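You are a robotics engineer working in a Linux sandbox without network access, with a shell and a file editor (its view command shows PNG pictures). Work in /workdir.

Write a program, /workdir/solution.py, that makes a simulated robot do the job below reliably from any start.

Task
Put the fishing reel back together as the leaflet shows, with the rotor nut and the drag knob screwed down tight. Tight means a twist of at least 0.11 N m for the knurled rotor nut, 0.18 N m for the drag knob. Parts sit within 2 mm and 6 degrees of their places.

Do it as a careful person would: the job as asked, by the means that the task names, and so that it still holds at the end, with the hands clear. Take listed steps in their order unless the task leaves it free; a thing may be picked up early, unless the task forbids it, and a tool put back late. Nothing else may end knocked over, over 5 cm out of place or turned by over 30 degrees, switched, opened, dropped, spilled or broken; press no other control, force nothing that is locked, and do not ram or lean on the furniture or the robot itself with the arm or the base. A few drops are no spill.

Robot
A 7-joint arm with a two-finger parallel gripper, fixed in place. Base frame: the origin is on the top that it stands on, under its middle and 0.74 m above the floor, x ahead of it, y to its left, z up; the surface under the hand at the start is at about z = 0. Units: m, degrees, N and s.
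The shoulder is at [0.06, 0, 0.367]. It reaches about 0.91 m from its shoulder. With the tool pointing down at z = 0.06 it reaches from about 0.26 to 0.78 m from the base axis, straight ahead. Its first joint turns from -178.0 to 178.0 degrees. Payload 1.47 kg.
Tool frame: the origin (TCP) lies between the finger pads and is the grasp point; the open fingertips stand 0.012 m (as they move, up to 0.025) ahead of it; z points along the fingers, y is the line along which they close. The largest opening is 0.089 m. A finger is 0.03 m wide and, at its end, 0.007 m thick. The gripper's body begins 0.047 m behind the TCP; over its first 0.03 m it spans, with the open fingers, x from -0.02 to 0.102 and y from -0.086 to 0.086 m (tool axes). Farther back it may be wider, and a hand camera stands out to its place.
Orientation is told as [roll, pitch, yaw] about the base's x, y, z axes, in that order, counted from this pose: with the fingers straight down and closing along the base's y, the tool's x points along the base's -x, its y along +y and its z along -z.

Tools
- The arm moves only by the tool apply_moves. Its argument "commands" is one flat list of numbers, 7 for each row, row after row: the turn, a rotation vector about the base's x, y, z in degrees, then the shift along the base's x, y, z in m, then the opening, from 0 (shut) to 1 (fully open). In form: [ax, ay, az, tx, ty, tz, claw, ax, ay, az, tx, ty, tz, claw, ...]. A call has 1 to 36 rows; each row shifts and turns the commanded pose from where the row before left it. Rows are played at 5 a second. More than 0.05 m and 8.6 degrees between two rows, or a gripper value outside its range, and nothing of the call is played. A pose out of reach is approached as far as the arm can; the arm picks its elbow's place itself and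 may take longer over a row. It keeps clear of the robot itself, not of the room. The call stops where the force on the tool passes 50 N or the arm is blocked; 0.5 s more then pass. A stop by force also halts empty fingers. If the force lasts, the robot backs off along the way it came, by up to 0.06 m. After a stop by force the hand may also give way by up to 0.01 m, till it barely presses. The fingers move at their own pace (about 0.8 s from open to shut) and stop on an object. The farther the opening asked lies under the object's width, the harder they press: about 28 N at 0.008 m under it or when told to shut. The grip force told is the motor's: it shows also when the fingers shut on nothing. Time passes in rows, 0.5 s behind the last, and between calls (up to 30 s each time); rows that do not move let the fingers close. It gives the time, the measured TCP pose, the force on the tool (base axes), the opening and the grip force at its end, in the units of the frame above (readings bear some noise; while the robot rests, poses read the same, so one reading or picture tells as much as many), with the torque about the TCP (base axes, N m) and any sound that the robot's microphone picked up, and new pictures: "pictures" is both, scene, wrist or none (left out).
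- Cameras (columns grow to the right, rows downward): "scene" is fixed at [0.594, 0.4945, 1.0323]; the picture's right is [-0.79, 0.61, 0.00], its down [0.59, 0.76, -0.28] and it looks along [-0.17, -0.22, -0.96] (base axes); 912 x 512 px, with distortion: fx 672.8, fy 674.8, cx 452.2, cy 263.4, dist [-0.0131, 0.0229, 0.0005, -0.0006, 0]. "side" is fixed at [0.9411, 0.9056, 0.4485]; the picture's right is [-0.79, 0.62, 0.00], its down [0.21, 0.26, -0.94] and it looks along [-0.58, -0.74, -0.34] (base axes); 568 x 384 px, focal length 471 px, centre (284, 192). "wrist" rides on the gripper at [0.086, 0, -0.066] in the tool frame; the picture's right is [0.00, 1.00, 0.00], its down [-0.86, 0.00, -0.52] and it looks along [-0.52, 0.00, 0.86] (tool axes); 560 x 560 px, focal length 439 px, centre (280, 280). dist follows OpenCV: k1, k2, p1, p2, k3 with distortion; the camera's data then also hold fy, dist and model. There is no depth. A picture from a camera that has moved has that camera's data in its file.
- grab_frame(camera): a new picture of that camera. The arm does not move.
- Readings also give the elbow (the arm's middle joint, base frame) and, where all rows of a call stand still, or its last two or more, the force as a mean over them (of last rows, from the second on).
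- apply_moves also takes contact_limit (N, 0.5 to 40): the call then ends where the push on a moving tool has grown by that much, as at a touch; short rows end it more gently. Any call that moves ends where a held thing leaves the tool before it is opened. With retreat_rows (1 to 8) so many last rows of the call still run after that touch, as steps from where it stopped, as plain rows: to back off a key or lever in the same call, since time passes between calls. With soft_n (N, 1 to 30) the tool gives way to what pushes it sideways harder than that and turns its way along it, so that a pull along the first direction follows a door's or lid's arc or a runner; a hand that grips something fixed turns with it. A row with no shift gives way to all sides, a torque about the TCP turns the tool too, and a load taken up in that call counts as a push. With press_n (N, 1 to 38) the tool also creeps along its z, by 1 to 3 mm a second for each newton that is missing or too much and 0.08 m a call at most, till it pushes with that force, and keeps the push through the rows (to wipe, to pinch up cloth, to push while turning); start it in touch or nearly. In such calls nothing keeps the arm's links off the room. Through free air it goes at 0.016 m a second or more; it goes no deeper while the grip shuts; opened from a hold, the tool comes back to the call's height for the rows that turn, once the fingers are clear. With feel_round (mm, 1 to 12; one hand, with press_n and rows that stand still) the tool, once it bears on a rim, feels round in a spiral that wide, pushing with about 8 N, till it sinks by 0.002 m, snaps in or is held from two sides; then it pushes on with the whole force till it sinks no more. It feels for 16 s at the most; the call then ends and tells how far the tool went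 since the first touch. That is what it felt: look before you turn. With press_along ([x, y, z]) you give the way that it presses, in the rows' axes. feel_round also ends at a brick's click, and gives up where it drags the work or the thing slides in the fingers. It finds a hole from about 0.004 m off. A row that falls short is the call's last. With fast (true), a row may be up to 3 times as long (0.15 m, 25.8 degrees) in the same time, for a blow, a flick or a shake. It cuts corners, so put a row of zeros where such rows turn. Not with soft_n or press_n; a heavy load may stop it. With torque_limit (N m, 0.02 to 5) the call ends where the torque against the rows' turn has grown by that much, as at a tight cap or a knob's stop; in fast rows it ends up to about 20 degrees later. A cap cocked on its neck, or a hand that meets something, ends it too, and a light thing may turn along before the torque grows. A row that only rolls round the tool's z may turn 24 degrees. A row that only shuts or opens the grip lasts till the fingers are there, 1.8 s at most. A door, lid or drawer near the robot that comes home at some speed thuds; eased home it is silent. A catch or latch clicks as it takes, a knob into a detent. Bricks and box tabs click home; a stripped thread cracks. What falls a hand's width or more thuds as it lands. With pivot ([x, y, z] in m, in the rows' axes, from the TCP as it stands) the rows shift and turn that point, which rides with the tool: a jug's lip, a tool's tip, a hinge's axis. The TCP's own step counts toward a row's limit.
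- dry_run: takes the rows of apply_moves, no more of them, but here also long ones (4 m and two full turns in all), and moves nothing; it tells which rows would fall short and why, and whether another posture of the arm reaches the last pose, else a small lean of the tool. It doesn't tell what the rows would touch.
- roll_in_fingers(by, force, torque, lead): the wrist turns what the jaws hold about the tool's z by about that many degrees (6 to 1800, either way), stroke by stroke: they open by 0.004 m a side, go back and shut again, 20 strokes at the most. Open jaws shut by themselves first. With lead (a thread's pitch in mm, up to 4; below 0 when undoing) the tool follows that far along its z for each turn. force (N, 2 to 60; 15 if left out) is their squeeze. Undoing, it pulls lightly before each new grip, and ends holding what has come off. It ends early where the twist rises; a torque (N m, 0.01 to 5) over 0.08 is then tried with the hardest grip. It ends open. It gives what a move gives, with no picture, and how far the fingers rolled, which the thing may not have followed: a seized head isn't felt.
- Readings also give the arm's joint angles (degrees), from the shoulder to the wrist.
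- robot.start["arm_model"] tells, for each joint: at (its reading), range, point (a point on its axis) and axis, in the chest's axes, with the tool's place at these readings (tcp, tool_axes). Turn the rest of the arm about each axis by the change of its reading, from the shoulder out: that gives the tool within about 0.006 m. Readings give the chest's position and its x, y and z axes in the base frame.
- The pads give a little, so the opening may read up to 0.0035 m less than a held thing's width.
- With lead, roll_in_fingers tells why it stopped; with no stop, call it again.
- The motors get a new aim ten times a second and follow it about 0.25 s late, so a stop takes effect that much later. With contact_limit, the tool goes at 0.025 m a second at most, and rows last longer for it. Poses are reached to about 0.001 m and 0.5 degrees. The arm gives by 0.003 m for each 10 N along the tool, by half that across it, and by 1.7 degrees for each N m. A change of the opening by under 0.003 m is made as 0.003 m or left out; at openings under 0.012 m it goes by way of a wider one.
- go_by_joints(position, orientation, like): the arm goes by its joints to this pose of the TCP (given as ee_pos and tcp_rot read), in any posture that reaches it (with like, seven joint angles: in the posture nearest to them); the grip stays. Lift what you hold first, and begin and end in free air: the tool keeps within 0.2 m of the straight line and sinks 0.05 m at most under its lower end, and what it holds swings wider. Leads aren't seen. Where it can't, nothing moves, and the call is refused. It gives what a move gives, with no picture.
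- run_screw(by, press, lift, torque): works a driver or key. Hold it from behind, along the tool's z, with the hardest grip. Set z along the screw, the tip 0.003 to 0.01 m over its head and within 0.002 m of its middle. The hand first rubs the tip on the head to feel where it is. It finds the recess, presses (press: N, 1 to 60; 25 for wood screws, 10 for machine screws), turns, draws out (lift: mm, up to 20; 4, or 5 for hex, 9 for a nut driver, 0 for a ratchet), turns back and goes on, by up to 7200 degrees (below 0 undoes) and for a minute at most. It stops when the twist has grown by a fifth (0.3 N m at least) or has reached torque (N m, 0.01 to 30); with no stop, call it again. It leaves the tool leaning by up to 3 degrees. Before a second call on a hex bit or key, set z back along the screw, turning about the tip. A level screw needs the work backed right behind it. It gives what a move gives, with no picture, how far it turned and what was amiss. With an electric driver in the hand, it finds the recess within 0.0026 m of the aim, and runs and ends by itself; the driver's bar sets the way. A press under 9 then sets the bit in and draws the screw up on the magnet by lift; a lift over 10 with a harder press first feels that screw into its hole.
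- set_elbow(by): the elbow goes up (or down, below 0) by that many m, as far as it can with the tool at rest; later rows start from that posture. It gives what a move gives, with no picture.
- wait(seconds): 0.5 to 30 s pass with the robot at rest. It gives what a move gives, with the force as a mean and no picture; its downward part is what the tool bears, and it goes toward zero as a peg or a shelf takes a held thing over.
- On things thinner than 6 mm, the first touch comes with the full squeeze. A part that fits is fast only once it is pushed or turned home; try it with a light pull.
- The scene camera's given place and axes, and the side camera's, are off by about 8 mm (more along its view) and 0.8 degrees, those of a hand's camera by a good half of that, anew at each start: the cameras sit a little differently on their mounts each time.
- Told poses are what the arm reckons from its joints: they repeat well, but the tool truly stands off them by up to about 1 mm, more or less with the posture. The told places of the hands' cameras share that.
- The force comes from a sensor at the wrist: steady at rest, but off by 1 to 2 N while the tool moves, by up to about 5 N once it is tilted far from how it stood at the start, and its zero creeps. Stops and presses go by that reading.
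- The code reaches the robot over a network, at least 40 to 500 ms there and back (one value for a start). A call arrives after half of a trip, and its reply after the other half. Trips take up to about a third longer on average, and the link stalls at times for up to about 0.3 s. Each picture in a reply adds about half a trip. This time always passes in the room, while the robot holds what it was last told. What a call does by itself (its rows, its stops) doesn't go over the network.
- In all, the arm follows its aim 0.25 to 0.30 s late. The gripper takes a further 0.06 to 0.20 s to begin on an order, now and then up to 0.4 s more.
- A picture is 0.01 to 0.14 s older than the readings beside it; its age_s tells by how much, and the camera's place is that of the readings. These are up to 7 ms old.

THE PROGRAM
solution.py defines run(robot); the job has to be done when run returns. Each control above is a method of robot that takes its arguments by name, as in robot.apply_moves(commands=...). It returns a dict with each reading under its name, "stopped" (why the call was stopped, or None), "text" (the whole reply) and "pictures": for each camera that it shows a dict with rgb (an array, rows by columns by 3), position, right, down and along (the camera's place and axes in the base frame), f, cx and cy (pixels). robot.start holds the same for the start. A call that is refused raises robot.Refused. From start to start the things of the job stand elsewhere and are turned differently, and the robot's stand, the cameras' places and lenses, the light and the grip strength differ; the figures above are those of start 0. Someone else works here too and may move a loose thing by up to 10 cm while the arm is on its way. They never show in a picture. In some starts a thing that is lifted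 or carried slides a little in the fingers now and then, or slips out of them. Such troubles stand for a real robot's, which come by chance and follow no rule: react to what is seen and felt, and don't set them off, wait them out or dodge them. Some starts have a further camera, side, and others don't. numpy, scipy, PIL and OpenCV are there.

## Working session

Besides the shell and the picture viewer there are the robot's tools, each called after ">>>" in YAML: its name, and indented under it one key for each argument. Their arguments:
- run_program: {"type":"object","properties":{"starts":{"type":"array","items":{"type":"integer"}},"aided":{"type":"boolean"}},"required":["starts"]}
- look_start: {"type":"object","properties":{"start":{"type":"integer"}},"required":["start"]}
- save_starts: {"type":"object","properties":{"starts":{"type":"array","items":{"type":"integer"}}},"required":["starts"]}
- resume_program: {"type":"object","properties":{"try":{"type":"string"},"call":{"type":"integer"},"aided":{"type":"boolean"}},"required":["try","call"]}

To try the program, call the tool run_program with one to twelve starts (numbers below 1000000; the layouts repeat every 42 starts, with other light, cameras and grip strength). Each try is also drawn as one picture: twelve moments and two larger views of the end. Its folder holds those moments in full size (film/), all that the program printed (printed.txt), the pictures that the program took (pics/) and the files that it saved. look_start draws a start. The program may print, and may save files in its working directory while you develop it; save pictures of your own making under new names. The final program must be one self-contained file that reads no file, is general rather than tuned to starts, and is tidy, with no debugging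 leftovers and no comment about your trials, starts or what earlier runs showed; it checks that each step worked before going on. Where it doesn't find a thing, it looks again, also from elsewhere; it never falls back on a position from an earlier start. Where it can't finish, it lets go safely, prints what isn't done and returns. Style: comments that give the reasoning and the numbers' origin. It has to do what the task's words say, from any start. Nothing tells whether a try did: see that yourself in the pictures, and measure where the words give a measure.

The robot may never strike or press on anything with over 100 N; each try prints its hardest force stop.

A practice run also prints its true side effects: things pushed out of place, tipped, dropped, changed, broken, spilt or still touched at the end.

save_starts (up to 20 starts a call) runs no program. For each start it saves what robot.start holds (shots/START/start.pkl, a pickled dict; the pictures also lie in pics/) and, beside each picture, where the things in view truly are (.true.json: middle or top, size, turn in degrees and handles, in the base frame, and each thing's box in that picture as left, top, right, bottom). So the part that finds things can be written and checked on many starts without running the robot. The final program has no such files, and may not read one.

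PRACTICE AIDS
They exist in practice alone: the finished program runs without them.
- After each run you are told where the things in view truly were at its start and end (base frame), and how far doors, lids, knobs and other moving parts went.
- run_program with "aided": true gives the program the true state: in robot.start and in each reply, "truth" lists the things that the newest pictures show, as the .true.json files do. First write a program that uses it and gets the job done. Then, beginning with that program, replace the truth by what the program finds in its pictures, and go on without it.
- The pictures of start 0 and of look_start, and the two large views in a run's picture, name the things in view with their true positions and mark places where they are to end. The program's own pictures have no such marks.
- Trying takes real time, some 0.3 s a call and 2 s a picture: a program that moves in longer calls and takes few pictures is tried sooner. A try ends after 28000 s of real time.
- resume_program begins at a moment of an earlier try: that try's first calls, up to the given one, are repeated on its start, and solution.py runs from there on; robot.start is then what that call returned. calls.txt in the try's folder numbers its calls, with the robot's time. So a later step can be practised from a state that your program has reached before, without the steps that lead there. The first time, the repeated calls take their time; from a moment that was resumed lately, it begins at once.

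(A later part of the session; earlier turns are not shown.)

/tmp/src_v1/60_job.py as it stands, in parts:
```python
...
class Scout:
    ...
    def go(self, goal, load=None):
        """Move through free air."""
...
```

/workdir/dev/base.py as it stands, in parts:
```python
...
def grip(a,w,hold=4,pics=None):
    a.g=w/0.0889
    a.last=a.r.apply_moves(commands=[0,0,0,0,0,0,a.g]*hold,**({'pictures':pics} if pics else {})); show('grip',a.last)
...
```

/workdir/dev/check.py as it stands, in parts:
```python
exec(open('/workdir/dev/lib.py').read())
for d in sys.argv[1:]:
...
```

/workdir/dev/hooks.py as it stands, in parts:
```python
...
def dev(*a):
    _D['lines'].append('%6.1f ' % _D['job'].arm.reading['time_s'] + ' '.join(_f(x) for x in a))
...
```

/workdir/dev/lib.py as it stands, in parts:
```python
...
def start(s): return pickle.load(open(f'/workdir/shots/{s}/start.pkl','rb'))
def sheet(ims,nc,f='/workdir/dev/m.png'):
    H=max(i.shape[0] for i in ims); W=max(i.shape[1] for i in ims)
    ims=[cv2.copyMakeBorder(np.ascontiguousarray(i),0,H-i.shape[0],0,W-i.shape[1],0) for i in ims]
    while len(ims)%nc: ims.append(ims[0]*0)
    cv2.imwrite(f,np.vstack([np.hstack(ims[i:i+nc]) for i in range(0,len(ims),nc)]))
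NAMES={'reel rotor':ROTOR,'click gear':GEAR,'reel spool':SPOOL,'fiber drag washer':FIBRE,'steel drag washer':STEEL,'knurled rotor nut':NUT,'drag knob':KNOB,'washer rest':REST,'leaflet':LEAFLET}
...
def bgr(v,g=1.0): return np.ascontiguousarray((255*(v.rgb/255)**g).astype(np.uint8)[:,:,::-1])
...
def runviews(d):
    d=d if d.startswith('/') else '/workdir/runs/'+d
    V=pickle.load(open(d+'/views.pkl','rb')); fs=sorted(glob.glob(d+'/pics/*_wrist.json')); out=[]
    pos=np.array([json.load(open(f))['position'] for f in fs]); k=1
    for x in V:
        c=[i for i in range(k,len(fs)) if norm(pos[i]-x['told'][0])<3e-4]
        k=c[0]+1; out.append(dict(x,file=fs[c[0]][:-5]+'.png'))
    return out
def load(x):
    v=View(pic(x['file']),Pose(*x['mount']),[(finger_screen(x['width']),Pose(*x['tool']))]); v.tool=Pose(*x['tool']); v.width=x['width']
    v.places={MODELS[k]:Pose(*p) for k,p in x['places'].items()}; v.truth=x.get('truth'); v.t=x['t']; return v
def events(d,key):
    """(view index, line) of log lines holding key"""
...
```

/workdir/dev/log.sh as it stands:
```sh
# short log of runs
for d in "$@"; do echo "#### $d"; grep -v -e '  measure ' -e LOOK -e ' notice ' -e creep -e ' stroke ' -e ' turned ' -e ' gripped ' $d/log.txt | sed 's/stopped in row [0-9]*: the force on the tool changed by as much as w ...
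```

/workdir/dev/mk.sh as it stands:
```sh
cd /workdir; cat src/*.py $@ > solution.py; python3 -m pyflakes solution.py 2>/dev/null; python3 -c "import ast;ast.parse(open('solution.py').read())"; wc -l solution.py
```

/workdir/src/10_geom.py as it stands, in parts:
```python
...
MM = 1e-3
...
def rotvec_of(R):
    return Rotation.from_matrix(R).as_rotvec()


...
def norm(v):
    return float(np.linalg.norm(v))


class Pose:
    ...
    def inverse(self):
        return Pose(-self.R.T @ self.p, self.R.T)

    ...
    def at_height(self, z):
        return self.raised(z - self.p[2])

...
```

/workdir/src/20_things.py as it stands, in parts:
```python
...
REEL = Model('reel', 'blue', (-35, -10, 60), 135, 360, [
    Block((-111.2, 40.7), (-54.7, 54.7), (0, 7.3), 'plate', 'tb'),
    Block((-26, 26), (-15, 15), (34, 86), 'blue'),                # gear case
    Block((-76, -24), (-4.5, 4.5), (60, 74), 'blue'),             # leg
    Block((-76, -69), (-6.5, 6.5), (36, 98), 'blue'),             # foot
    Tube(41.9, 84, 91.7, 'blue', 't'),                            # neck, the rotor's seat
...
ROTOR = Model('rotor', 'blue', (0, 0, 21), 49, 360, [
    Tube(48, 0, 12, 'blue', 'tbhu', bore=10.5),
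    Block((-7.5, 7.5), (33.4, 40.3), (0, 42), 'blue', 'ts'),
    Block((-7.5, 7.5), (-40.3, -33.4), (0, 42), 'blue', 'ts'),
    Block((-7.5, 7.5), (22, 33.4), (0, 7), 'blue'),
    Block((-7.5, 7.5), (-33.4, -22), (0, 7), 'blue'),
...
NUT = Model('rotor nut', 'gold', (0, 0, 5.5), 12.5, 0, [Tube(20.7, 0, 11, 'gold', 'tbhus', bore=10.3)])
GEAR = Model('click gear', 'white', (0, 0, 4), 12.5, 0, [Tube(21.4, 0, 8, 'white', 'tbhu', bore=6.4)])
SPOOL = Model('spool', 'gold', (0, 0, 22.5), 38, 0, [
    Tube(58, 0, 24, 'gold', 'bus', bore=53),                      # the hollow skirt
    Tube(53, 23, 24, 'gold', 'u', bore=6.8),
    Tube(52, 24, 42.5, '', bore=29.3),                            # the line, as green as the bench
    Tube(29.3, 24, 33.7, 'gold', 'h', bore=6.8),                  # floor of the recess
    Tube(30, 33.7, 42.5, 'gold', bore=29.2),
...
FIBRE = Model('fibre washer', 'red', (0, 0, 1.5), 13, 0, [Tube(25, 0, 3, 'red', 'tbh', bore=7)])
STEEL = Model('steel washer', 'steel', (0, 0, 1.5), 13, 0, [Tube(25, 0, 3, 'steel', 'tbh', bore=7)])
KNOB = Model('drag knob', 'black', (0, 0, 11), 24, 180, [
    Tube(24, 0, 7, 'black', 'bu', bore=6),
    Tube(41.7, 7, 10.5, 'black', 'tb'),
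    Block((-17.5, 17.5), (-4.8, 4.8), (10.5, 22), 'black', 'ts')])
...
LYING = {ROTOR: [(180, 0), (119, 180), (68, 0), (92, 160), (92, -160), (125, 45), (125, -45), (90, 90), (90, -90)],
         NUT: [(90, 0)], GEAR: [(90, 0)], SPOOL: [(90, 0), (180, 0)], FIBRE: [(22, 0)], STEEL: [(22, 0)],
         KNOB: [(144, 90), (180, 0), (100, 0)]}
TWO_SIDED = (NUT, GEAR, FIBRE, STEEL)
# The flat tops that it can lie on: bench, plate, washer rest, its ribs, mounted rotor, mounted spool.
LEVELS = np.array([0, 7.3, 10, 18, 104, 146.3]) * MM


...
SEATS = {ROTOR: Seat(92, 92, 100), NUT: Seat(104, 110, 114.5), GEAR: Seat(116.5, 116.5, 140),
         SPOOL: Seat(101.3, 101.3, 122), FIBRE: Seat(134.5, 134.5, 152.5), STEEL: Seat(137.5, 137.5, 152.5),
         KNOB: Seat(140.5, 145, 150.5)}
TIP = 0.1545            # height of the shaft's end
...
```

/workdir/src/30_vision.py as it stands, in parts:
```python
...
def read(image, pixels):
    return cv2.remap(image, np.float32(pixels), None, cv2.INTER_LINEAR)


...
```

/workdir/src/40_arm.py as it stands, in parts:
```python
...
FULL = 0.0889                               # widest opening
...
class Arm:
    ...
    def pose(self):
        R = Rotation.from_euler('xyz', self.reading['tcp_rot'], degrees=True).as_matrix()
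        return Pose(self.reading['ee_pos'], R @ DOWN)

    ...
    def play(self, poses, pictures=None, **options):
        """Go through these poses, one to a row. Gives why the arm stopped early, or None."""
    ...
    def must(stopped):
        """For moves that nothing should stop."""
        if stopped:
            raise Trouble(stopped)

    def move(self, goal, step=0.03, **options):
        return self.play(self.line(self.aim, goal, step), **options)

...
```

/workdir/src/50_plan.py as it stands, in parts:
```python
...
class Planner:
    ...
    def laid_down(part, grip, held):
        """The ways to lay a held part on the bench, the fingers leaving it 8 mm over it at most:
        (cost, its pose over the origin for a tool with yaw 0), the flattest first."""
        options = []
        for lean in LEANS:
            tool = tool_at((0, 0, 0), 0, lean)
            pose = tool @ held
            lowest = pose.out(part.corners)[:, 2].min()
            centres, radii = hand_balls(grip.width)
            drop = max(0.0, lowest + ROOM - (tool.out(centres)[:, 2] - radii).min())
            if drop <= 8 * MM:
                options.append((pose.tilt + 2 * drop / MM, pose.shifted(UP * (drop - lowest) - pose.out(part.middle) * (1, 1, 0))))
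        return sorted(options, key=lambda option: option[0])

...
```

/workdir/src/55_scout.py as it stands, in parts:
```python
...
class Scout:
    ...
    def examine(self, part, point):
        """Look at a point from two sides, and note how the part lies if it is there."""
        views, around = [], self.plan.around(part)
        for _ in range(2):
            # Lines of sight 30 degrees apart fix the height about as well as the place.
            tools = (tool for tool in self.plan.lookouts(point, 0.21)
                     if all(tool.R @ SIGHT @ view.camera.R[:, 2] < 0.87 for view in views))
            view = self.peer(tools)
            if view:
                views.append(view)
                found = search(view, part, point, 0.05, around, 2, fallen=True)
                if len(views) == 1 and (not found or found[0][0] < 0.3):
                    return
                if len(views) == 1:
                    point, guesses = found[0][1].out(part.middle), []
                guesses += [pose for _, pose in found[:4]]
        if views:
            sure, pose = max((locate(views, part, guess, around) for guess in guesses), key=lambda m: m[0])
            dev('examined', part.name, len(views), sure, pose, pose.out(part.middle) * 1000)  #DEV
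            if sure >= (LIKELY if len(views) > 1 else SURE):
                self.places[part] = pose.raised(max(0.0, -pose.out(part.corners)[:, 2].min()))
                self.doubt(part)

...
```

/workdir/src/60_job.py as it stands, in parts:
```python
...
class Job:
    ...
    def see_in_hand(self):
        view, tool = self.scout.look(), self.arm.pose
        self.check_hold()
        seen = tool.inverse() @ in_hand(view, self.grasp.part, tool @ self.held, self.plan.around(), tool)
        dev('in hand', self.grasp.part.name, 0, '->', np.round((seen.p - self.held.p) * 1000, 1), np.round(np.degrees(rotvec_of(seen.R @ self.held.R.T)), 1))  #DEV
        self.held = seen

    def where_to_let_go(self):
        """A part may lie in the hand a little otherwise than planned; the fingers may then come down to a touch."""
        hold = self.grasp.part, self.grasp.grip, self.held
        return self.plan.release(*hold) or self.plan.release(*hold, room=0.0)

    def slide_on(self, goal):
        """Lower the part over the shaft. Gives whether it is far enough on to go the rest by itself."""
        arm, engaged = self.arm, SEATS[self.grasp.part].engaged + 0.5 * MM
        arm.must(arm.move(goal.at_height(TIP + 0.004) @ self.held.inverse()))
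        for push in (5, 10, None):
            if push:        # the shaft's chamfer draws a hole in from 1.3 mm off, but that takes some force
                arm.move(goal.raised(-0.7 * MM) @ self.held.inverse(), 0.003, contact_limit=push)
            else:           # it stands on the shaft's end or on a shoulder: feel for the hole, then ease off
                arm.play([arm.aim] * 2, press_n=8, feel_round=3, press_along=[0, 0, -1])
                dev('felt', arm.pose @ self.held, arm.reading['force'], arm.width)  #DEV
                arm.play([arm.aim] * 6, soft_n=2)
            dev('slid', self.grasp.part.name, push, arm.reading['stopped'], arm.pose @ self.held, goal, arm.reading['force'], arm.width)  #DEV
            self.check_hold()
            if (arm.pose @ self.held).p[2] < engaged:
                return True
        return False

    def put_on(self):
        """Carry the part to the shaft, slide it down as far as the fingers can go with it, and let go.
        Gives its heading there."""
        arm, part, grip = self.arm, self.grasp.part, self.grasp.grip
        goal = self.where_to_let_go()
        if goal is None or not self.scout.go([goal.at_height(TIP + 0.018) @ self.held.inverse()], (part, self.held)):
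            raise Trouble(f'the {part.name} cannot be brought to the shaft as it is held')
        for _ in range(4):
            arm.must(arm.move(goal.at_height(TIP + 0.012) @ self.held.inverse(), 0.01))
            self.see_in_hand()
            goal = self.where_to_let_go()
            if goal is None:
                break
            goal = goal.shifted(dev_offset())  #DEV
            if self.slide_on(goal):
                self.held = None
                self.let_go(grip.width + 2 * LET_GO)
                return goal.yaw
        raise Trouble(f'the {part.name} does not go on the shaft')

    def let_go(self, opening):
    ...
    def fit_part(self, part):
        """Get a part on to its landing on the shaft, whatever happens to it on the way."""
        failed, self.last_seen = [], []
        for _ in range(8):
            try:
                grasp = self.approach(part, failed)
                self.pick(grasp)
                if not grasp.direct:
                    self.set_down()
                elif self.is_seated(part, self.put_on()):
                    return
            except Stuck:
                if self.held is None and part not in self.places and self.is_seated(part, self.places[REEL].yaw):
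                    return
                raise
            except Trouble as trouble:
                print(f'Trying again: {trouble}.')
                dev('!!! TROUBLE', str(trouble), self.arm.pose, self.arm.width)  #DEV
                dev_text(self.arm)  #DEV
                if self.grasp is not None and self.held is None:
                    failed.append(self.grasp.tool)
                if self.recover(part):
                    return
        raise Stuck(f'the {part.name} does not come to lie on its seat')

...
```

```bash
cd /workdir && python3 - <<'E'
f='src/20_things.py'; s=open(f).read()
s=s.replace('''TWO_SIDED = (NUT, GEAR, FIBRE, STEEL)
''','''TWO_SIDED = (NUT, GEAR, FIBRE, STEEL)
# Let go with less tilt than this, a part falls upright: some 10 degrees short of where its middle is over its edge.
RIGHTING = {ROTOR: 55, NUT: 50, GEAR: 55, SPOOL: 35, FIBRE: 70, STEEL: 70, KNOB: 70}
''')
open(f,'w').write(s)
f='src/50_plan.py'; s=open(f).read()
s=s.replace('''        """The ways to lay a held part on the bench, the fingers leaving it 8 mm over it at most:
        (cost, its pose over the origin for a tool with yaw 0), the flattest first."""''','''        """The ways to lay a held part on the bench so that it falls upright or stays as it is, the fingers leaving
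        it 8 mm over the bench at most: (cost, its pose over the origin for a tool with yaw 0), the flattest first."""''')
s=s.replace('''            if drop <= 8 * MM:
''','''            settles = pose.tilt < RIGHTING[part] or any(abs(pose.tilt - tilt) < 4.5 for tilt, _ in LYING[part])
            if drop <= 8 * MM and settles:
''')
open(f,'w').write(s)
f='src/60_job.py'; s=open(f).read()
s=s.replace('''        arm.must(arm.move(goal.at_height(TIP + 0.004) @ self.held.inverse()))
''','''        arm.move(goal.at_height(TIP + 0.004) @ self.held.inverse(), 0.005, contact_limit=5)
''')
s=s.replace('''        goal = self.where_to_let_go()
        if goal is None or not self.scout.go([goal.at_height(TIP + 0.018) @ self.held.inverse()], (part, self.held)):''','''        goal, high = self.where_to_let_go(), TIP + 0.006 + 2 * grip.bites[0]      # clear, however far it has slid
        if goal is None or not self.scout.go([goal.at_height(high) @ self.held.inverse()], (part, self.held)):''')
s=s.replace('''            arm.must(arm.move(goal.at_height(TIP + 0.012) @ self.held.inverse(), 0.01))
            self.see_in_hand()
''','''            self.see_in_hand()
''')
s=s.replace('''                return goal.yaw
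        raise Trouble''','''                return goal.yaw
            arm.must(arm.move(goal.at_height(high) @ self.held.inverse(), 0.01))
        raise Trouble''')
s=s.replace('''        for _ in range(8):
            try:
                grasp = self.approach''','''        for _ in range(12):
            try:
                grasp = self.approach''')
open(f,'w').write(s)
E
cat > dev/inject.py <<'E'


_begin0 = dev_begin
def dev_begin(job):
    _begin0(job); arm = job.arm; play = arm.play
    rng = np.random.default_rng(int(abs(arm.pose.p.sum()) * 1e4) + int(arm.robot.start['pictures']['scene']['rgb'].sum()) % 1000)
    left = {p: rng.integers(4, 26) for p in SEATS if rng.random() < INJECT.get(p, 0)}
    def dropping(poses, pictures=None, **k):
        part = job.grasp and job.grasp.part
        if job.held is None or k or pictures or len(poses) < 3 or part not in left: return play(poses, pictures, **k)
        if left[part] >= len(poses) and norm((poses[-1].p - job.places[REEL].p)[:2]) > 0.03:
            left[part] -= len(poses); return play(poses, pictures, **k)
        n = int(left.pop(part)); n = max(1, n if n < len(poses) else int(rng.integers(1, len(poses))))
        path = [arm.aim] + (poses + poses[-1:] * 3)[:n + 2]; rows = []
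        for i, (a, b) in enumerate(zip(path, path[1:])):
            rows += [*np.degrees(rotvec_of(b.R @ a.R.T)), *(b.p - a.p), (arm.opening if i < n else min(FULL, arm.opening + 0.03)) / FULL]
        arm.reading = arm.robot.apply_moves(commands=[float(x) for x in rows]); arm.aim = arm.pose
        play([arm.aim] * 2); dev('!!! INJECTED', part.name, arm.pose)
        return 'injected drop'
    arm.play = dropping
INJECT = {p: 1.0 for p in SEATS}
E
sed -i 's/> 2500 or time.time() - _D\[.t0.\] > 3000/> 2600 or time.time() - _D["t0"] > 4500/' dev/hooks.py; grep watchdog dev/hooks.py; sh dev/mk.sh dev/hooks.py dev/inject.py
```

```text
        if job.arm.reading['time_s'] > 2600 or time.time() - _D["t0"] > 4500: raise RuntimeError('watchdog')
1836 solution.py
```

>>> run_program:
  starts: [158,159,160,162,165,166,168,169,170,171,172,173]
  aided: true

```text
start 158: the program ran to its end; ended at 105 s after 31 calls; force stops 0; side effects: none; picture: runs/029_start158/film.png
truly, at the start (base frame, m): reel rotor middle [0.633, -0.286, 0.021], turned -16.0 degrees; click gear middle [0.578, -0.099, 0.004], turned 8.0 degrees; reel spool middle [0.173, -0.264, 0.023], turned 131.0 degrees; fiber drag washer middle [0.666, -0.129, 0.02], turned -173.0 degrees; steel drag washer middle [0.718, -0.123, 0.02], turned -173.0 degrees; knurled rotor nut middle [0.564, -0.224, 0.006], turned 105.0 degrees; drag knob middle [0.416, -0.063, 0.011], turned -12.0 degrees
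truly, at the end (base frame, m): reel rotor middle [0.524, -0.233, 0.027], turned 15.0 degrees; click gear middle [0.578, -0.099, 0.004], turned 8.0 degrees; reel spool middle [0.173, -0.264, 0.023], turned 131.0 degrees; fiber drag washer middle [0.666, -0.129, 0.02], turned -173.0 degrees; steel drag washer middle [0.718, -0.123, 0.02], turned -173.0 degrees; knurled rotor nut middle [0.575, -0.229, 0.006], turned 130.0 degrees; drag knob middle [0.416, -0.063, 0.011], turned -12.0 degrees; leaflet middle [0.383, -0.487, 0.133], turned 171.0 degrees; washer rest middle [0.692, -0.126, 0.009], turned -173.0 degrees
Trying again: injected drop.
Stopped: there is no way to take hold of the rotor. Not done: rotor, rotor nut, click gear, spool, fibre washer, steel washer, drag knob.

start 159: the program ran to its end; ended at 509 s after 188 calls; force stops 0; side effects: none; picture: runs/029_start159/film.png
truly, at the start (base frame, m): reel rotor middle [0.309, 0.598, 0.021], turned 41.0 degrees; click gear middle [0.182, 0.253, 0.004], turned -77.0 degrees; reel spool middle [0.149, 0.635, 0.023], turned 48.0 degrees; fiber drag washer middle [0.249, 0.299, 0.02], turned 91.0 degrees; steel drag washer middle [0.25, 0.247, 0.02], turned 91.0 degrees; knurled rotor nut middle [0.232, 0.368, 0.006], turned -87.0 degrees; drag knob middle [0.092, 0.773, 0.011], turned -165.0 degrees; leaflet middle [-0.143, 0.544, 0.133], turned 92.0 degrees; washer rest middle [0.25, 0.273, 0.009], turned 91.0 degrees
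truly, at the end (base frame, m): reel rotor middle [0.186, 0.5, 0.113], turned 67.0 degrees; click gear middle [0.178, 0.502, 0.121], turned -179.0 degrees; reel spool middle [0.179, 0.502, 0.124], turned 89.0 degrees; fiber drag washer middle [0.206, 0.442, 0.006], turned -154.0 degrees; steel drag washer middle [0.25, 0.247, 0.02], turned 91.0 degrees; knurled rotor nut middle [0.178, 0.502, 0.11], turned -98.0 degrees; drag knob middle [0.092, 0.773, 0.011], turned -165.0 degrees; washer rest middle [0.25, 0.273, 0.009], turned 91.0 degrees; leaflet middle [-0.143, 0.544, 0.133], turned 92.0 degrees
Trying again: injected drop.
Trying again: injected drop.
Trying again: injected drop.
Trying again: injected drop.
Trying again: injected drop.
Stopped: there is no way to take hold of the fibre washer. Not done: fibre washer, steel washer, drag knob.

start 160: the program ran to its end; ended at 223 s after 58 calls; force stops 0; side effects: none; picture: runs/029_start160/film.png
truly, at the start (base frame, m): reel rotor middle [0.308, 0.443, 0.021], turned -163.0 degrees; click gear middle [0.522, 0.256, 0.004], turned 82.0 degrees; reel spool middle [0.125, 0.284, 0.023], turned 87.0 degrees; fiber drag washer middle [0.567, 0.451, 0.02], turned -167.0 degrees; steel drag washer middle [0.617, 0.463, 0.02], turned -167.0 degrees; knurled rotor nut middle [0.165, 0.206, 0.006], turned 54.0 degrees; drag knob middle [0.377, 0.114, 0.011], turned -51.0 degrees
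truly, at the end (base frame, m): reel rotor middle [0.319, 0.321, 0.027], turned -111.0 degrees; click gear middle [0.522, 0.256, 0.004], turned 82.0 degrees; reel spool middle [0.125, 0.284, 0.023], turned 87.0 degrees; fiber drag washer middle [0.567, 0.451, 0.02], turned -167.0 degrees; steel drag washer middle [0.617, 0.463, 0.02], turned -167.0 degrees; knurled rotor nut middle [0.165, 0.206, 0.006], turned 54.0 degrees; drag knob middle [0.377, 0.114, 0.011], turned -51.0 degrees; washer rest middle [0.592, 0.457, 0.009], turned -167.0 degrees
Trying again: the fingers met something on the way down.
Trying again: injected drop.
Trying again: the fingers met something on the way down.
Stopped: there is no way to take hold of the rotor. Not done: rotor, rotor nut, click gear, spool, fibre washer, steel washer, drag knob.

start 162: the program ran to its end; ended at 1010 s after 439 calls; force stops 0; side effects: none; picture: runs/029_start162/film.png
truly, at the start (base frame, m): reel rotor middle [0.783, 0.053, 0.021], turned 52.0 degrees; click gear middle [0.593, 0.117, 0.004], turned 126.0 degrees; reel spool middle [0.663, -0.183, 0.023], turned -145.0 degrees; fiber drag washer middle [0.761, -0.126, 0.02], turned 146.0 degrees; steel drag washer middle [0.804, -0.155, 0.02], turned 146.0 degrees; knurled rotor nut middle [0.278, -0.088, 0.006], turned -43.0 degrees; drag knob middle [0.295, 0.137, 0.011], turned -46.0 degrees; leaflet middle [0.393, -0.366, 0.133], turned 168.0 degrees
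truly, at the end (base frame, m): reel rotor middle [0.494, -0.052, 0.113], turned 174.0 degrees; click gear middle [0.493, -0.061, 0.12], turned -108.0 degrees; reel spool middle [0.493, -0.06, 0.124], turned 156.0 degrees; fiber drag washer middle [0.494, -0.061, 0.136], turned -68.0 degrees; steel drag washer middle [0.493, -0.061, 0.139], turned -82.0 degrees; knurled rotor nut middle [0.494, -0.061, 0.11], turned -39.0 degrees; drag knob middle [0.494, -0.061, 0.152], turned 9.0 degrees; leaflet middle [0.393, -0.366, 0.133], turned 168.0 degrees; washer rest middle [0.782, -0.141, 0.009], turned 146.0 degrees
Trying again: injected drop.
Trying again: injected drop.
Trying again: injected drop.
Trying again: injected drop.
Trying again: injected drop.
Trying again: injected drop.
Trying again: injected drop.

start 165: the program ran to its end; ended at 595 s after 230 calls; force stops 0; side effects: reel spool on the floor; picture: runs/029_start165/film.png
truly, at the start (base frame, m): reel rotor middle [0.577, -0.282, 0.021], turned -176.0 degrees; click gear middle [0.419, -0.329, 0.004], turned 71.0 degrees; reel spool middle [0.706, -0.156, 0.023], turned -157.0 degrees; fiber drag washer middle [0.224, -0.242, 0.02], turned -21.0 degrees; steel drag washer middle [0.175, -0.224, 0.02], turned -21.0 degrees; knurled rotor nut middle [0.476, -0.354, 0.006], turned -35.0 degrees; drag knob middle [0.701, -0.269, 0.011], turned -106.0 degrees; washer rest middle [0.2, -0.233, 0.009], turned -21.0 degrees
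truly, at the end (base frame, m): reel rotor middle [0.502, -0.173, 0.113], turned 5.0 degrees; click gear middle [0.501, -0.165, 0.121], turned -125.0 degrees; reel spool middle [-0.399, -1.08, -0.711], turned -173.0 degrees; fiber drag washer middle [0.224, -0.242, 0.02], turned -21.0 degrees; steel drag washer middle [0.175, -0.224, 0.02], turned -21.0 degrees; knurled rotor nut middle [0.501, -0.165, 0.11], turned -165.0 degrees; drag knob middle [0.694, -0.269, 0.011], turned -109.0 degrees; washer rest middle [0.2, -0.233, 0.009], turned -21.0 degrees
Trying again: injected drop.
Trying again: injected drop.
Trying again: stopped in row 7: the held thing left the tool; the commanded pose is now the measured one.
Trying again: injected drop.
Trying again: injected drop.
Stopped: stopped in row 17: the arm was blocked (forearm on something outside); the commanded pose is now the measured one. Not done: spool, fibre washer, steel washer, drag knob.

start 166: the program ran to its end; ended at 295 s after 97 calls; force stops 0; side effects: none; picture: runs/029_start166/film.png
truly, at the start (base frame, m): reel rotor middle [0.45, 0.439, 0.021], turned -21.0 degrees; click gear middle [0.565, 0.173, 0.004], turned 141.0 degrees; reel spool middle [0.287, 0.405, 0.023], turned 37.0 degrees; fiber drag washer middle [0.608, 0.461, 0.02], turned -128.0 degrees; steel drag washer middle [0.64, 0.502, 0.02], turned -128.0 degrees; knurled rotor nut middle [0.259, 0.086, 0.006], turned 89.0 degrees; drag knob middle [0.275, 0.183, 0.011], turned -143.0 degrees; leaflet middle [0.685, 0.091, 0.133], turned -136.0 degrees
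truly, at the end (base frame, m): reel rotor middle [0.362, 0.27, 0.113], turned -143.0 degrees; click gear middle [0.565, 0.173, 0.004], turned 141.0 degrees; reel spool middle [0.287, 0.405, 0.023], turned 37.0 degrees; fiber drag washer middle [0.608, 0.461, 0.02], turned -128.0 degrees; steel drag washer middle [0.64, 0.502, 0.02], turned -128.0 degrees; knurled rotor nut middle [0.529, 0.089, 0.01], turned -86.0 degrees; drag knob middle [0.275, 0.183, 0.011], turned -143.0 degrees; leaflet middle [0.685, 0.091, 0.133], turned -136.0 degrees
Trying again: injected drop.
Trying again: injected drop.
Trying again: stopped in row 3: the held thing left the tool; the commanded pose is now the measured one.
Trying again: stopped in row 5: the held thing left the tool; the commanded pose is now the measured one.
Stopped: there is no way to take hold of the rotor nut. Not done: rotor nut, click gear, spool, fibre washer, steel washer, drag knob.

start 168: the program ran to its end; ended at 881 s after 290 calls; force stops 0; side effects: none; picture: runs/029_start168/film.png
truly, at the start (base frame, m): reel rotor middle [0.507, 0.344, 0.021], turned 81.0 degrees; click gear middle [0.675, 0.376, 0.004], turned 101.0 degrees; reel spool middle [0.138, 0.258, 0.023], turned -60.0 degrees; fiber drag washer middle [0.642, 0.132, 0.02], turned -156.0 degrees; steel drag washer middle [0.69, 0.153, 0.02], turned -156.0 degrees; knurled rotor nut middle [0.57, 0.108, 0.006], turned -123.0 degrees; drag knob middle [0.37, 0.201, 0.011], turned 40.0 degrees
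truly, at the end (base frame, m): 
Trying again: injected drop.
Trying again: injected drop.
Trying again: the fingers missed the click gear.
Trying again: injected drop.
Trying again: injected drop.
Trying again: stopped in row 28: the held thing left the tool; the commanded pose is now the measured one.
Trying again: injected drop.
Stopped: there is no way to take hold of the fibre washer. Not done: fibre washer, steel washer, drag knob.

start 169: the program ran to its end; ended at 1011 s after 427 calls; force stops 0; side effects: none; picture: runs/029_start169/film.png
truly, at the start (base frame, m): reel rotor middle [0.575, -0.293, 0.021], turned -87.0 degrees; click gear middle [0.812, -0.207, 0.004], turned 85.0 degrees; reel spool middle [0.596, -0.133, 0.023], turned 121.0 degrees; fiber drag washer middle [0.629, -0.024, 0.02], turned 176.0 degrees; steel drag washer middle [0.681, -0.028, 0.02], turned 176.0 degrees; knurled rotor nut middle [0.419, 0.05, 0.006], turned 62.0 degrees; drag knob middle [0.252, -0.082, 0.011], turned -98.0 degrees; washer rest middle [0.655, -0.026, 0.009], turned 176.0 degrees
truly, at the end (base frame, m): reel rotor middle [0.468, -0.146, 0.113], turned 171.0 degrees; click gear middle [0.467, -0.155, 0.12], turned 77.0 degrees; reel spool middle [0.467, -0.155, 0.124], turned -71.0 degrees; fiber drag washer middle [0.467, -0.155, 0.136], turned -63.0 degrees; steel drag washer middle [0.467, -0.155, 0.139], turned -64.0 degrees; knurled rotor nut middle [0.467, -0.155, 0.11], turned 43.0 degrees; drag knob middle [0.467, -0.155, 0.152], turned -52.0 degrees; washer rest middle [0.655, -0.026, 0.009], turned 176.0 degrees; leaflet middle [0.486, -0.468, 0.133], turned 172.0 degrees
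Trying again: stopped in row 5: the held thing left the tool; the commanded pose is now the measured one.
Trying again: injected drop.
Trying again: injected drop.
Trying again: injected drop.
Trying again: injected drop.
Trying again: injected drop.
Trying again: injected drop.
Trying again: injected drop.

start 170: the program ran to its end; ended at 108 s after 31 calls; force stops 0; side effects: none; picture: runs/029_start170/film.png
truly, at the start (base frame, m): reel rotor middle [0.571, 0.295, 0.021], turned 163.0 degrees; click gear middle [0.419, 0.302, 0.004], turned -137.0 degrees; reel spool middle [0.412, 0.132, 0.023], turned 45.0 degrees; fiber drag washer middle [0.754, 0.311, 0.02], turned -178.0 degrees; steel drag washer middle [0.806, 0.312, 0.02], turned -178.0 degrees; knurled rotor nut middle [0.46, 0.068, 0.006], turned 111.0 degrees; drag knob middle [0.237, -0.062, 0.011], turned 86.0 degrees
truly, at the end (base frame, m): reel rotor middle [0.555, 0.225, 0.027], turned 154.0 degrees; click gear middle [0.419, 0.302, 0.004], turned -137.0 degrees; reel spool middle [0.412, 0.132, 0.023], turned 45.0 degrees; fiber drag washer middle [0.754, 0.311, 0.02], turned -178.0 degrees; steel drag washer middle [0.806, 0.312, 0.02], turned -178.0 degrees; knurled rotor nut middle [0.46, 0.068, 0.006], turned 111.0 degrees; drag knob middle [0.237, -0.062, 0.011], turned 86.0 degrees; washer rest middle [0.78, 0.312, 0.009], turned -178.0 degrees; leaflet middle [0.661, -0.042, 0.133], turned -133.0 degrees
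Trying again: injected drop.
Stopped: there is no way to take hold of the rotor. Not done: rotor, rotor nut, click gear, spool, fibre washer, steel washer, drag knob.

start 171: the program ran to its end; ended at 1316 s after 500 calls; force stops 0; side effects: none; picture: runs/029_start171/film.png
truly, at the start (base frame, m): reel rotor middle [0.569, 0.208, 0.021], turned -21.0 degrees; click gear middle [0.563, 0.279, 0.004], turned -97.0 degrees; reel spool middle [0.3, 0.235, 0.023], turned 93.0 degrees; fiber drag washer middle [0.739, 0.061, 0.02], turned 151.0 degrees; steel drag washer middle [0.784, 0.036, 0.02], turned 151.0 degrees; knurled rotor nut middle [0.224, 0.066, 0.006], turned -3.0 degrees; drag knob middle [0.362, 0.074, 0.011], turned -26.0 degrees
truly, at the end (base frame, m): reel rotor middle [0.525, 0.109, 0.113], turned 178.0 degrees; click gear middle [0.525, 0.1, 0.12], turned -128.0 degrees; reel spool middle [0.525, 0.1, 0.124], turned -80.0 degrees; fiber drag washer middle [0.525, 0.1, 0.136], turned -63.0 degrees; knurled rotor nut middle [0.525, 0.1, 0.11], turned -11.0 degrees; drag knob middle [0.525, 0.1, 0.152], turned -15.0 degrees; leaflet middle [0.581, -0.184, 0.133], turned 172.0 degrees; washer rest middle [0.762, 0.048, 0.009], turned 150.0 degrees
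Trying again: injected drop.
Trying again: injected drop.
Trying again: stopped in row 5: the held thing left the tool; the commanded pose is now the measured one.
Trying again: injected drop.
Trying again: injected drop.
Trying again: injected drop.
Trying again: injected drop.
Trying again: injected drop.

start 172: the program ran to its end; ended at 115 s after 31 calls; force stops 0; side effects: none; picture: runs/029_start172/film.png
truly, at the start (base frame, m): reel rotor middle [0.53, 0.186, 0.021], turned -34.0 degrees; click gear middle [0.401, 0.173, 0.004], turned -141.0 degrees; reel spool middle [0.342, 0.091, 0.023], turned -127.0 degrees; fiber drag washer middle [0.753, 0.105, 0.02], turned -168.0 degrees; steel drag washer middle [0.804, 0.115, 0.02], turned -168.0 degrees; knurled rotor nut middle [0.418, 0.064, 0.006], turned -152.0 degrees; drag knob middle [0.42, -0.014, 0.011], turned 102.0 degrees; leaflet middle [0.571, -0.177, 0.133], turned -160.0 degrees
truly, at the end (base frame, m): reel rotor middle [0.519, 0.174, 0.021], turned -70.0 degrees; click gear middle [0.401, 0.173, 0.004], turned -141.0 degrees; reel spool middle [0.342, 0.091, 0.023], turned -127.0 degrees; fiber drag washer middle [0.753, 0.105, 0.02], turned -168.0 degrees; steel drag washer middle [0.804, 0.115, 0.02], turned -168.0 degrees; knurled rotor nut middle [0.418, 0.064, 0.006], turned -152.0 degrees; drag knob middle [0.42, -0.014, 0.011], turned 102.0 degrees; washer rest middle [0.779, 0.11, 0.009], turned -168.0 degrees; leaflet middle [0.571, -0.177, 0.133], turned -160.0 degrees
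Trying again: injected drop.
Stopped: there is no way to take hold of the rotor. Not done: rotor, rotor nut, click gear, spool, fibre washer, steel washer, drag knob.

start 173: the program ran to its end; ended at 784 s after 268 calls; force stops 0; side effects: none; picture: runs/029_start173/film.png
truly, at the start (base frame, m): reel rotor middle [0.046, 0.408, 0.021], turned 168.0 degrees; click gear middle [0.065, 0.329, 0.004], turned -54.0 degrees; reel spool middle [0.079, 0.644, 0.023], turned -65.0 degrees; fiber drag washer middle [0.241, 0.327, 0.02], turned 99.0 degrees; steel drag washer middle [0.249, 0.276, 0.02], turned 99.0 degrees; knurled rotor nut middle [0.132, 0.425, 0.006], turned -173.0 degrees; drag knob middle [0.252, 0.485, 0.011], turned -83.0 degrees; leaflet middle [-0.162, 0.472, 0.133], turned 99.0 degrees
truly, at the end (base frame, m): reel rotor middle [0.108, 0.516, 0.113], turned 96.0 degrees; click gear middle [0.1, 0.515, 0.121], turned -46.0 degrees; reel spool middle [0.1, 0.515, 0.124], turned -68.0 degrees; fiber drag washer middle [0.1, 0.515, 0.136], turned -29.0 degrees; steel drag washer middle [-0.044, 0.411, 0.002], turned 128.0 degrees; knurled rotor nut middle [0.1, 0.515, 0.11], turned -164.0 degrees; drag knob middle [0.252, 0.485, 0.011], turned -83.0 degrees; leaflet middle [-0.166, 0.472, 0.133], turned 99.0 degrees; washer rest middle [0.245, 0.301, 0.009], turned 99.0 degrees
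Trying again: injected drop.
Trying again: stopped in row 7: the held thing left the tool; the commanded pose is now the measured one.
Trying again: injected drop.
Trying again: injected drop.
Trying again: injected drop.
Trying again: injected drop.
Trying again: injected drop.
Trying again: stopped in row 6: the held thing left the tool; the commanded pose is now the measured one.
Stopped: there is no way to take hold of the steel washer. Not done: steel washer, drag knob.
```

```bash
cd /workdir && for s in 158 159 160 166 168 170 172 173; do echo "## $s"; W=165 sh dev/log.sh runs/029_start$s | grep -v TEXT | tail -9 | head -7; done; cat > dev/lastview.py <<'E'
exec(open('/workdir/dev/lib.py').read())
KEY={v:k for k,v in NAMES.items()}
ims=[]
for d in sys.argv[1:]:
    V=runviews(d); i,l=events(d,'examined')[-1]; m=[m for m in sorted(SEATS,key=lambda m:-len(m.name)) if 'examined '+m.name in l][0]
    v=load(V[i]); print(d,i,[{k:t[k] for k in ('centre','yaw','tilt')} for t in v.truth or [] if t['name']==KEY[m]])
    im=bgr(v,0.8); cv2.putText(im,d,(5,25),0,.8,(0,0,255),2); ims.append(cv2.resize(im,(420,420),interpolation=cv2.INTER_AREA))
sheet(ims,4)
E
python3 dev/lastview.py 029_start{158,159,160,166,168,170,172,173}
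```

```text
## 158
  57.9 down rotor None <634.5 -278.7 36.8 y73.0 lean 0.1> <634.8 -278.7 36.9 y72.9 lean 0.0> [0.2 -0.2 0]
  66.9 !!! INJECTED rotor <533.6 -219.6 133.1 y-176.3 lean 0.3>
  66.9 !!! TROUBLE injected drop <533.6 -219.6 133.1 y-176.3 lean 0.3> 0.0699
  67.9 hunt rotor [534.7 -219.1 0] 0.32
  92.8 examined rotor 2 0.7187 <529.7 -256.1 26.0 y-75.1 lean 70.1> [523.9 -237.2 18.88]
  92.8 plan rotor <529.7 -256.1 26.5 y-75.1 lean 70.1> None
  92.8 !!! GIVE UP there is no way to take hold of the rotor
## 159
 472.0 down fibre washer None <249.1 298.9 39.3 y-163.2 lean 0.1> <248.9 298.6 39.8 y-163.2 lean 0.0> [-0.1 0.1 0.1]
 481.1 !!! INJECTED fibre washer <197.9 444.5 184.4 y-117.2 lean 0.1>
 481.1 !!! TROUBLE injected drop <197.9 444.5 184.4 y-117.2 lean 0.1> 0.0128
 482.3 hunt fibre washer [198 444.2 0] 0.32
 499.7 examined fibre washer 2 0.6131 <205.7 442.4 5.0 y-2.5 tilt 25.7> [205.7 441.7 6.353]
 499.7 plan fibre washer <205.7 442.4 5.4 y-2.5 tilt 25.7> None
 499.7 !!! GIVE UP there is no way to take hold of the fibre washer
## 160
 170.3 down rotor TOUCHe now lies on the row's line, as far along as the <314.1 323.6 27.3 y-201.7 lean 5.9> <315.0 321.7 25.2 y-201.8 lean 6.0> [-1.3 1.9 -0.5]
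 170.3 !!! TROUBLE the fingers met something on the way down <314.1 323.6 27.3 y-201.7 lean 5.9> 0.0887
 173.7 hunt rotor [297.6 328.9 26.88] 0.32
 203.3 straightened <323.3 303.5 319.9 y-68.7 lean 0.1> [47 -12 2 131 0 61 -62]
 207.8 examined rotor 2 0.7878 <298.4 328.3 26.4 y-200.8 lean 71.0> [316.7 320.6 19.52]
 207.8 plan rotor <298.4 328.3 26.5 y-200.8 lean 71.0> None
 207.8 !!! GIVE UP there is no way to take hold of the rotor
## 166
 251.4 plan rotor nut <528.8 90.3 10.3 y-177.5 lean 90.0> <507.7 95.4 32.7 y2.5 lean 17.0> 0 [-0.1502 0.25 0.9565] False False
 265.4 down rotor nut None <507.7 95.3 32.3 y2.4 lean 16.7> <507.7 95.4 32.7 y2.5 lean 17.0> [0.1 -0.2 0.4]
 268.5 !!! TROUBLE stopped in row 5: the held thing left the tool <501.0 104.4 69.8 y2.3 lean 16.7> 0.0076
 270.0 hunt rotor nut [522.7 99.93 0] 0.32
 288.5 examined rotor nut 2 0.8356 <534.1 89.6 10.0 y-176.5 lean 90.0> [528.6 89.26 9.955]
 288.5 plan rotor nut <534.1 89.6 10.3 y-176.5 lean 90.0> None
 288.5 !!! GIVE UP there is no way to take hold of the rotor nut
## 168
 844.2 down fibre washer None <641.5 131.7 39.1 y-231.3 lean 0.3> <641.5 131.4 39.8 y-231.3 lean 0.0> [-0.1 0.3 0]
 853.4 !!! INJECTED fibre washer <530.7 168.2 185.8 y-178.9 lean 0.2>
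 853.4 !!! TROUBLE injected drop <530.7 168.2 185.8 y-178.9 lean 0.2> 0.0129
 854.7 hunt fibre washer [531.1 168.5 0] 0.32
 869.8 examined fibre washer 2 0.9431 <533.6 152.2 8.8 y0.0> [533.6 152.2 10.27]
 869.8 plan fibre washer <533.6 152.2 8.8 y0.0> None
 869.8 !!! GIVE UP there is no way to take hold of the fibre washer
## 170
  56.2 down rotor None <569.8 294.9 36.4 y-107.1 lean 0.2> <569.6 294.7 36.9 y-107.1 lean 0.0> [-0.1 -0.5 0]
  63.2 !!! INJECTED rotor <538.8 266.8 132.1 y-89.5 lean 0.2>
  63.2 !!! TROUBLE injected drop <538.8 266.8 132.1 y-89.5 lean 0.2> 0.07
  64.3 hunt rotor [539.1 258.2 0] 0.32
  95.9 examined rotor 2 0.7402 <563.5 245.6 26.2 y62.9 lean 70.2> [554.1 228.2 19.05]
  95.9 plan rotor <563.5 245.6 26.6 y62.9 lean 70.2> None
  95.9 !!! GIVE UP there is no way to take hold of the rotor
## 172
  63.5 down rotor None <535.5 192.5 37.0 y-123.3 lean 0.0> <535.5 192.7 36.9 y-123.3 lean 0.0> [0.1 0.3 0.4]
  69.8 !!! INJECTED rotor <531.1 175.7 94.8 y-143.8 lean 0.1>
  69.8 !!! TROUBLE injected drop <531.1 175.7 94.8 y-143.8 lean 0.1> 0.0699
  70.8 hunt rotor [530.6 175.7 0] 0.32
 103.2 examined rotor 2 0.8255 <527.8 175.8 -0.7 y-159.9> [527.8 175.8 20.35]
 103.2 plan rotor <527.8 175.8 0.0 y-159.9> None
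 103.2 !!! GIVE UP there is no way to take hold of the rotor
## 173
 727.9 plan steel washer <-41.9 411.6 0.0 y0.0> <-31.3 414.5 27.0 y-165.0 lean 0.0> 0 [-0 -0 1] True True
 743.1 down steel washer TOUCHe now lies on the row's line, as far along as the <-31.6 414.8 25.1 y-164.8 lean 0.3> <-31.3 414.5 27.0 y-165.0 lean 0.0> [-0.1 0.3 0.7
 748.1 !!! TROUBLE stopped in row 6: the held thing left the tool <-31.2 413.9 79.8 y-164.9 lean 0.4> 0.0128
 749.6 hunt steel washer [-41.56 411.8 0] 0.32
 774.5 examined steel washer 2 0.8626 <-43.6 410.9 -0.3 y0.0> [-43.62 410.9 1.177]
 774.5 plan steel washer <-43.6 410.9 0.0 y0.0> None
 774.5 !!! GIVE UP there is no way to take hold of the steel washer
029_start158 10 [{'centre': [0.524, -0.233, 0.027], 'yaw': 15.0, 'tilt': 110}]
029_start159 37 [{'centre': [0.206, 0.442, 0.006], 'yaw': -154.0, 'tilt': 25}]
029_start160 18 [{'centre': [0.319, 0.321, 0.027], 'yaw': -111.0, 'tilt': 109}]
029_start166 29 [{'centre': [0.529, 0.089, 0.01], 'yaw': -86.0, 'tilt': 90}]
029_start168 60 []
029_start170 10 [{'centre': [0.555, 0.225, 0.027], 'yaw': 154.0, 'tilt': 110}]
029_start172 10 [{'centre': [0.519, 0.174, 0.021], 'yaw': -70.0, 'tilt': 0}]
029_start173 55 [{'centre': [-0.044, 0.411, 0.002], 'yaw': 128.0, 'tilt': 0}]
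```

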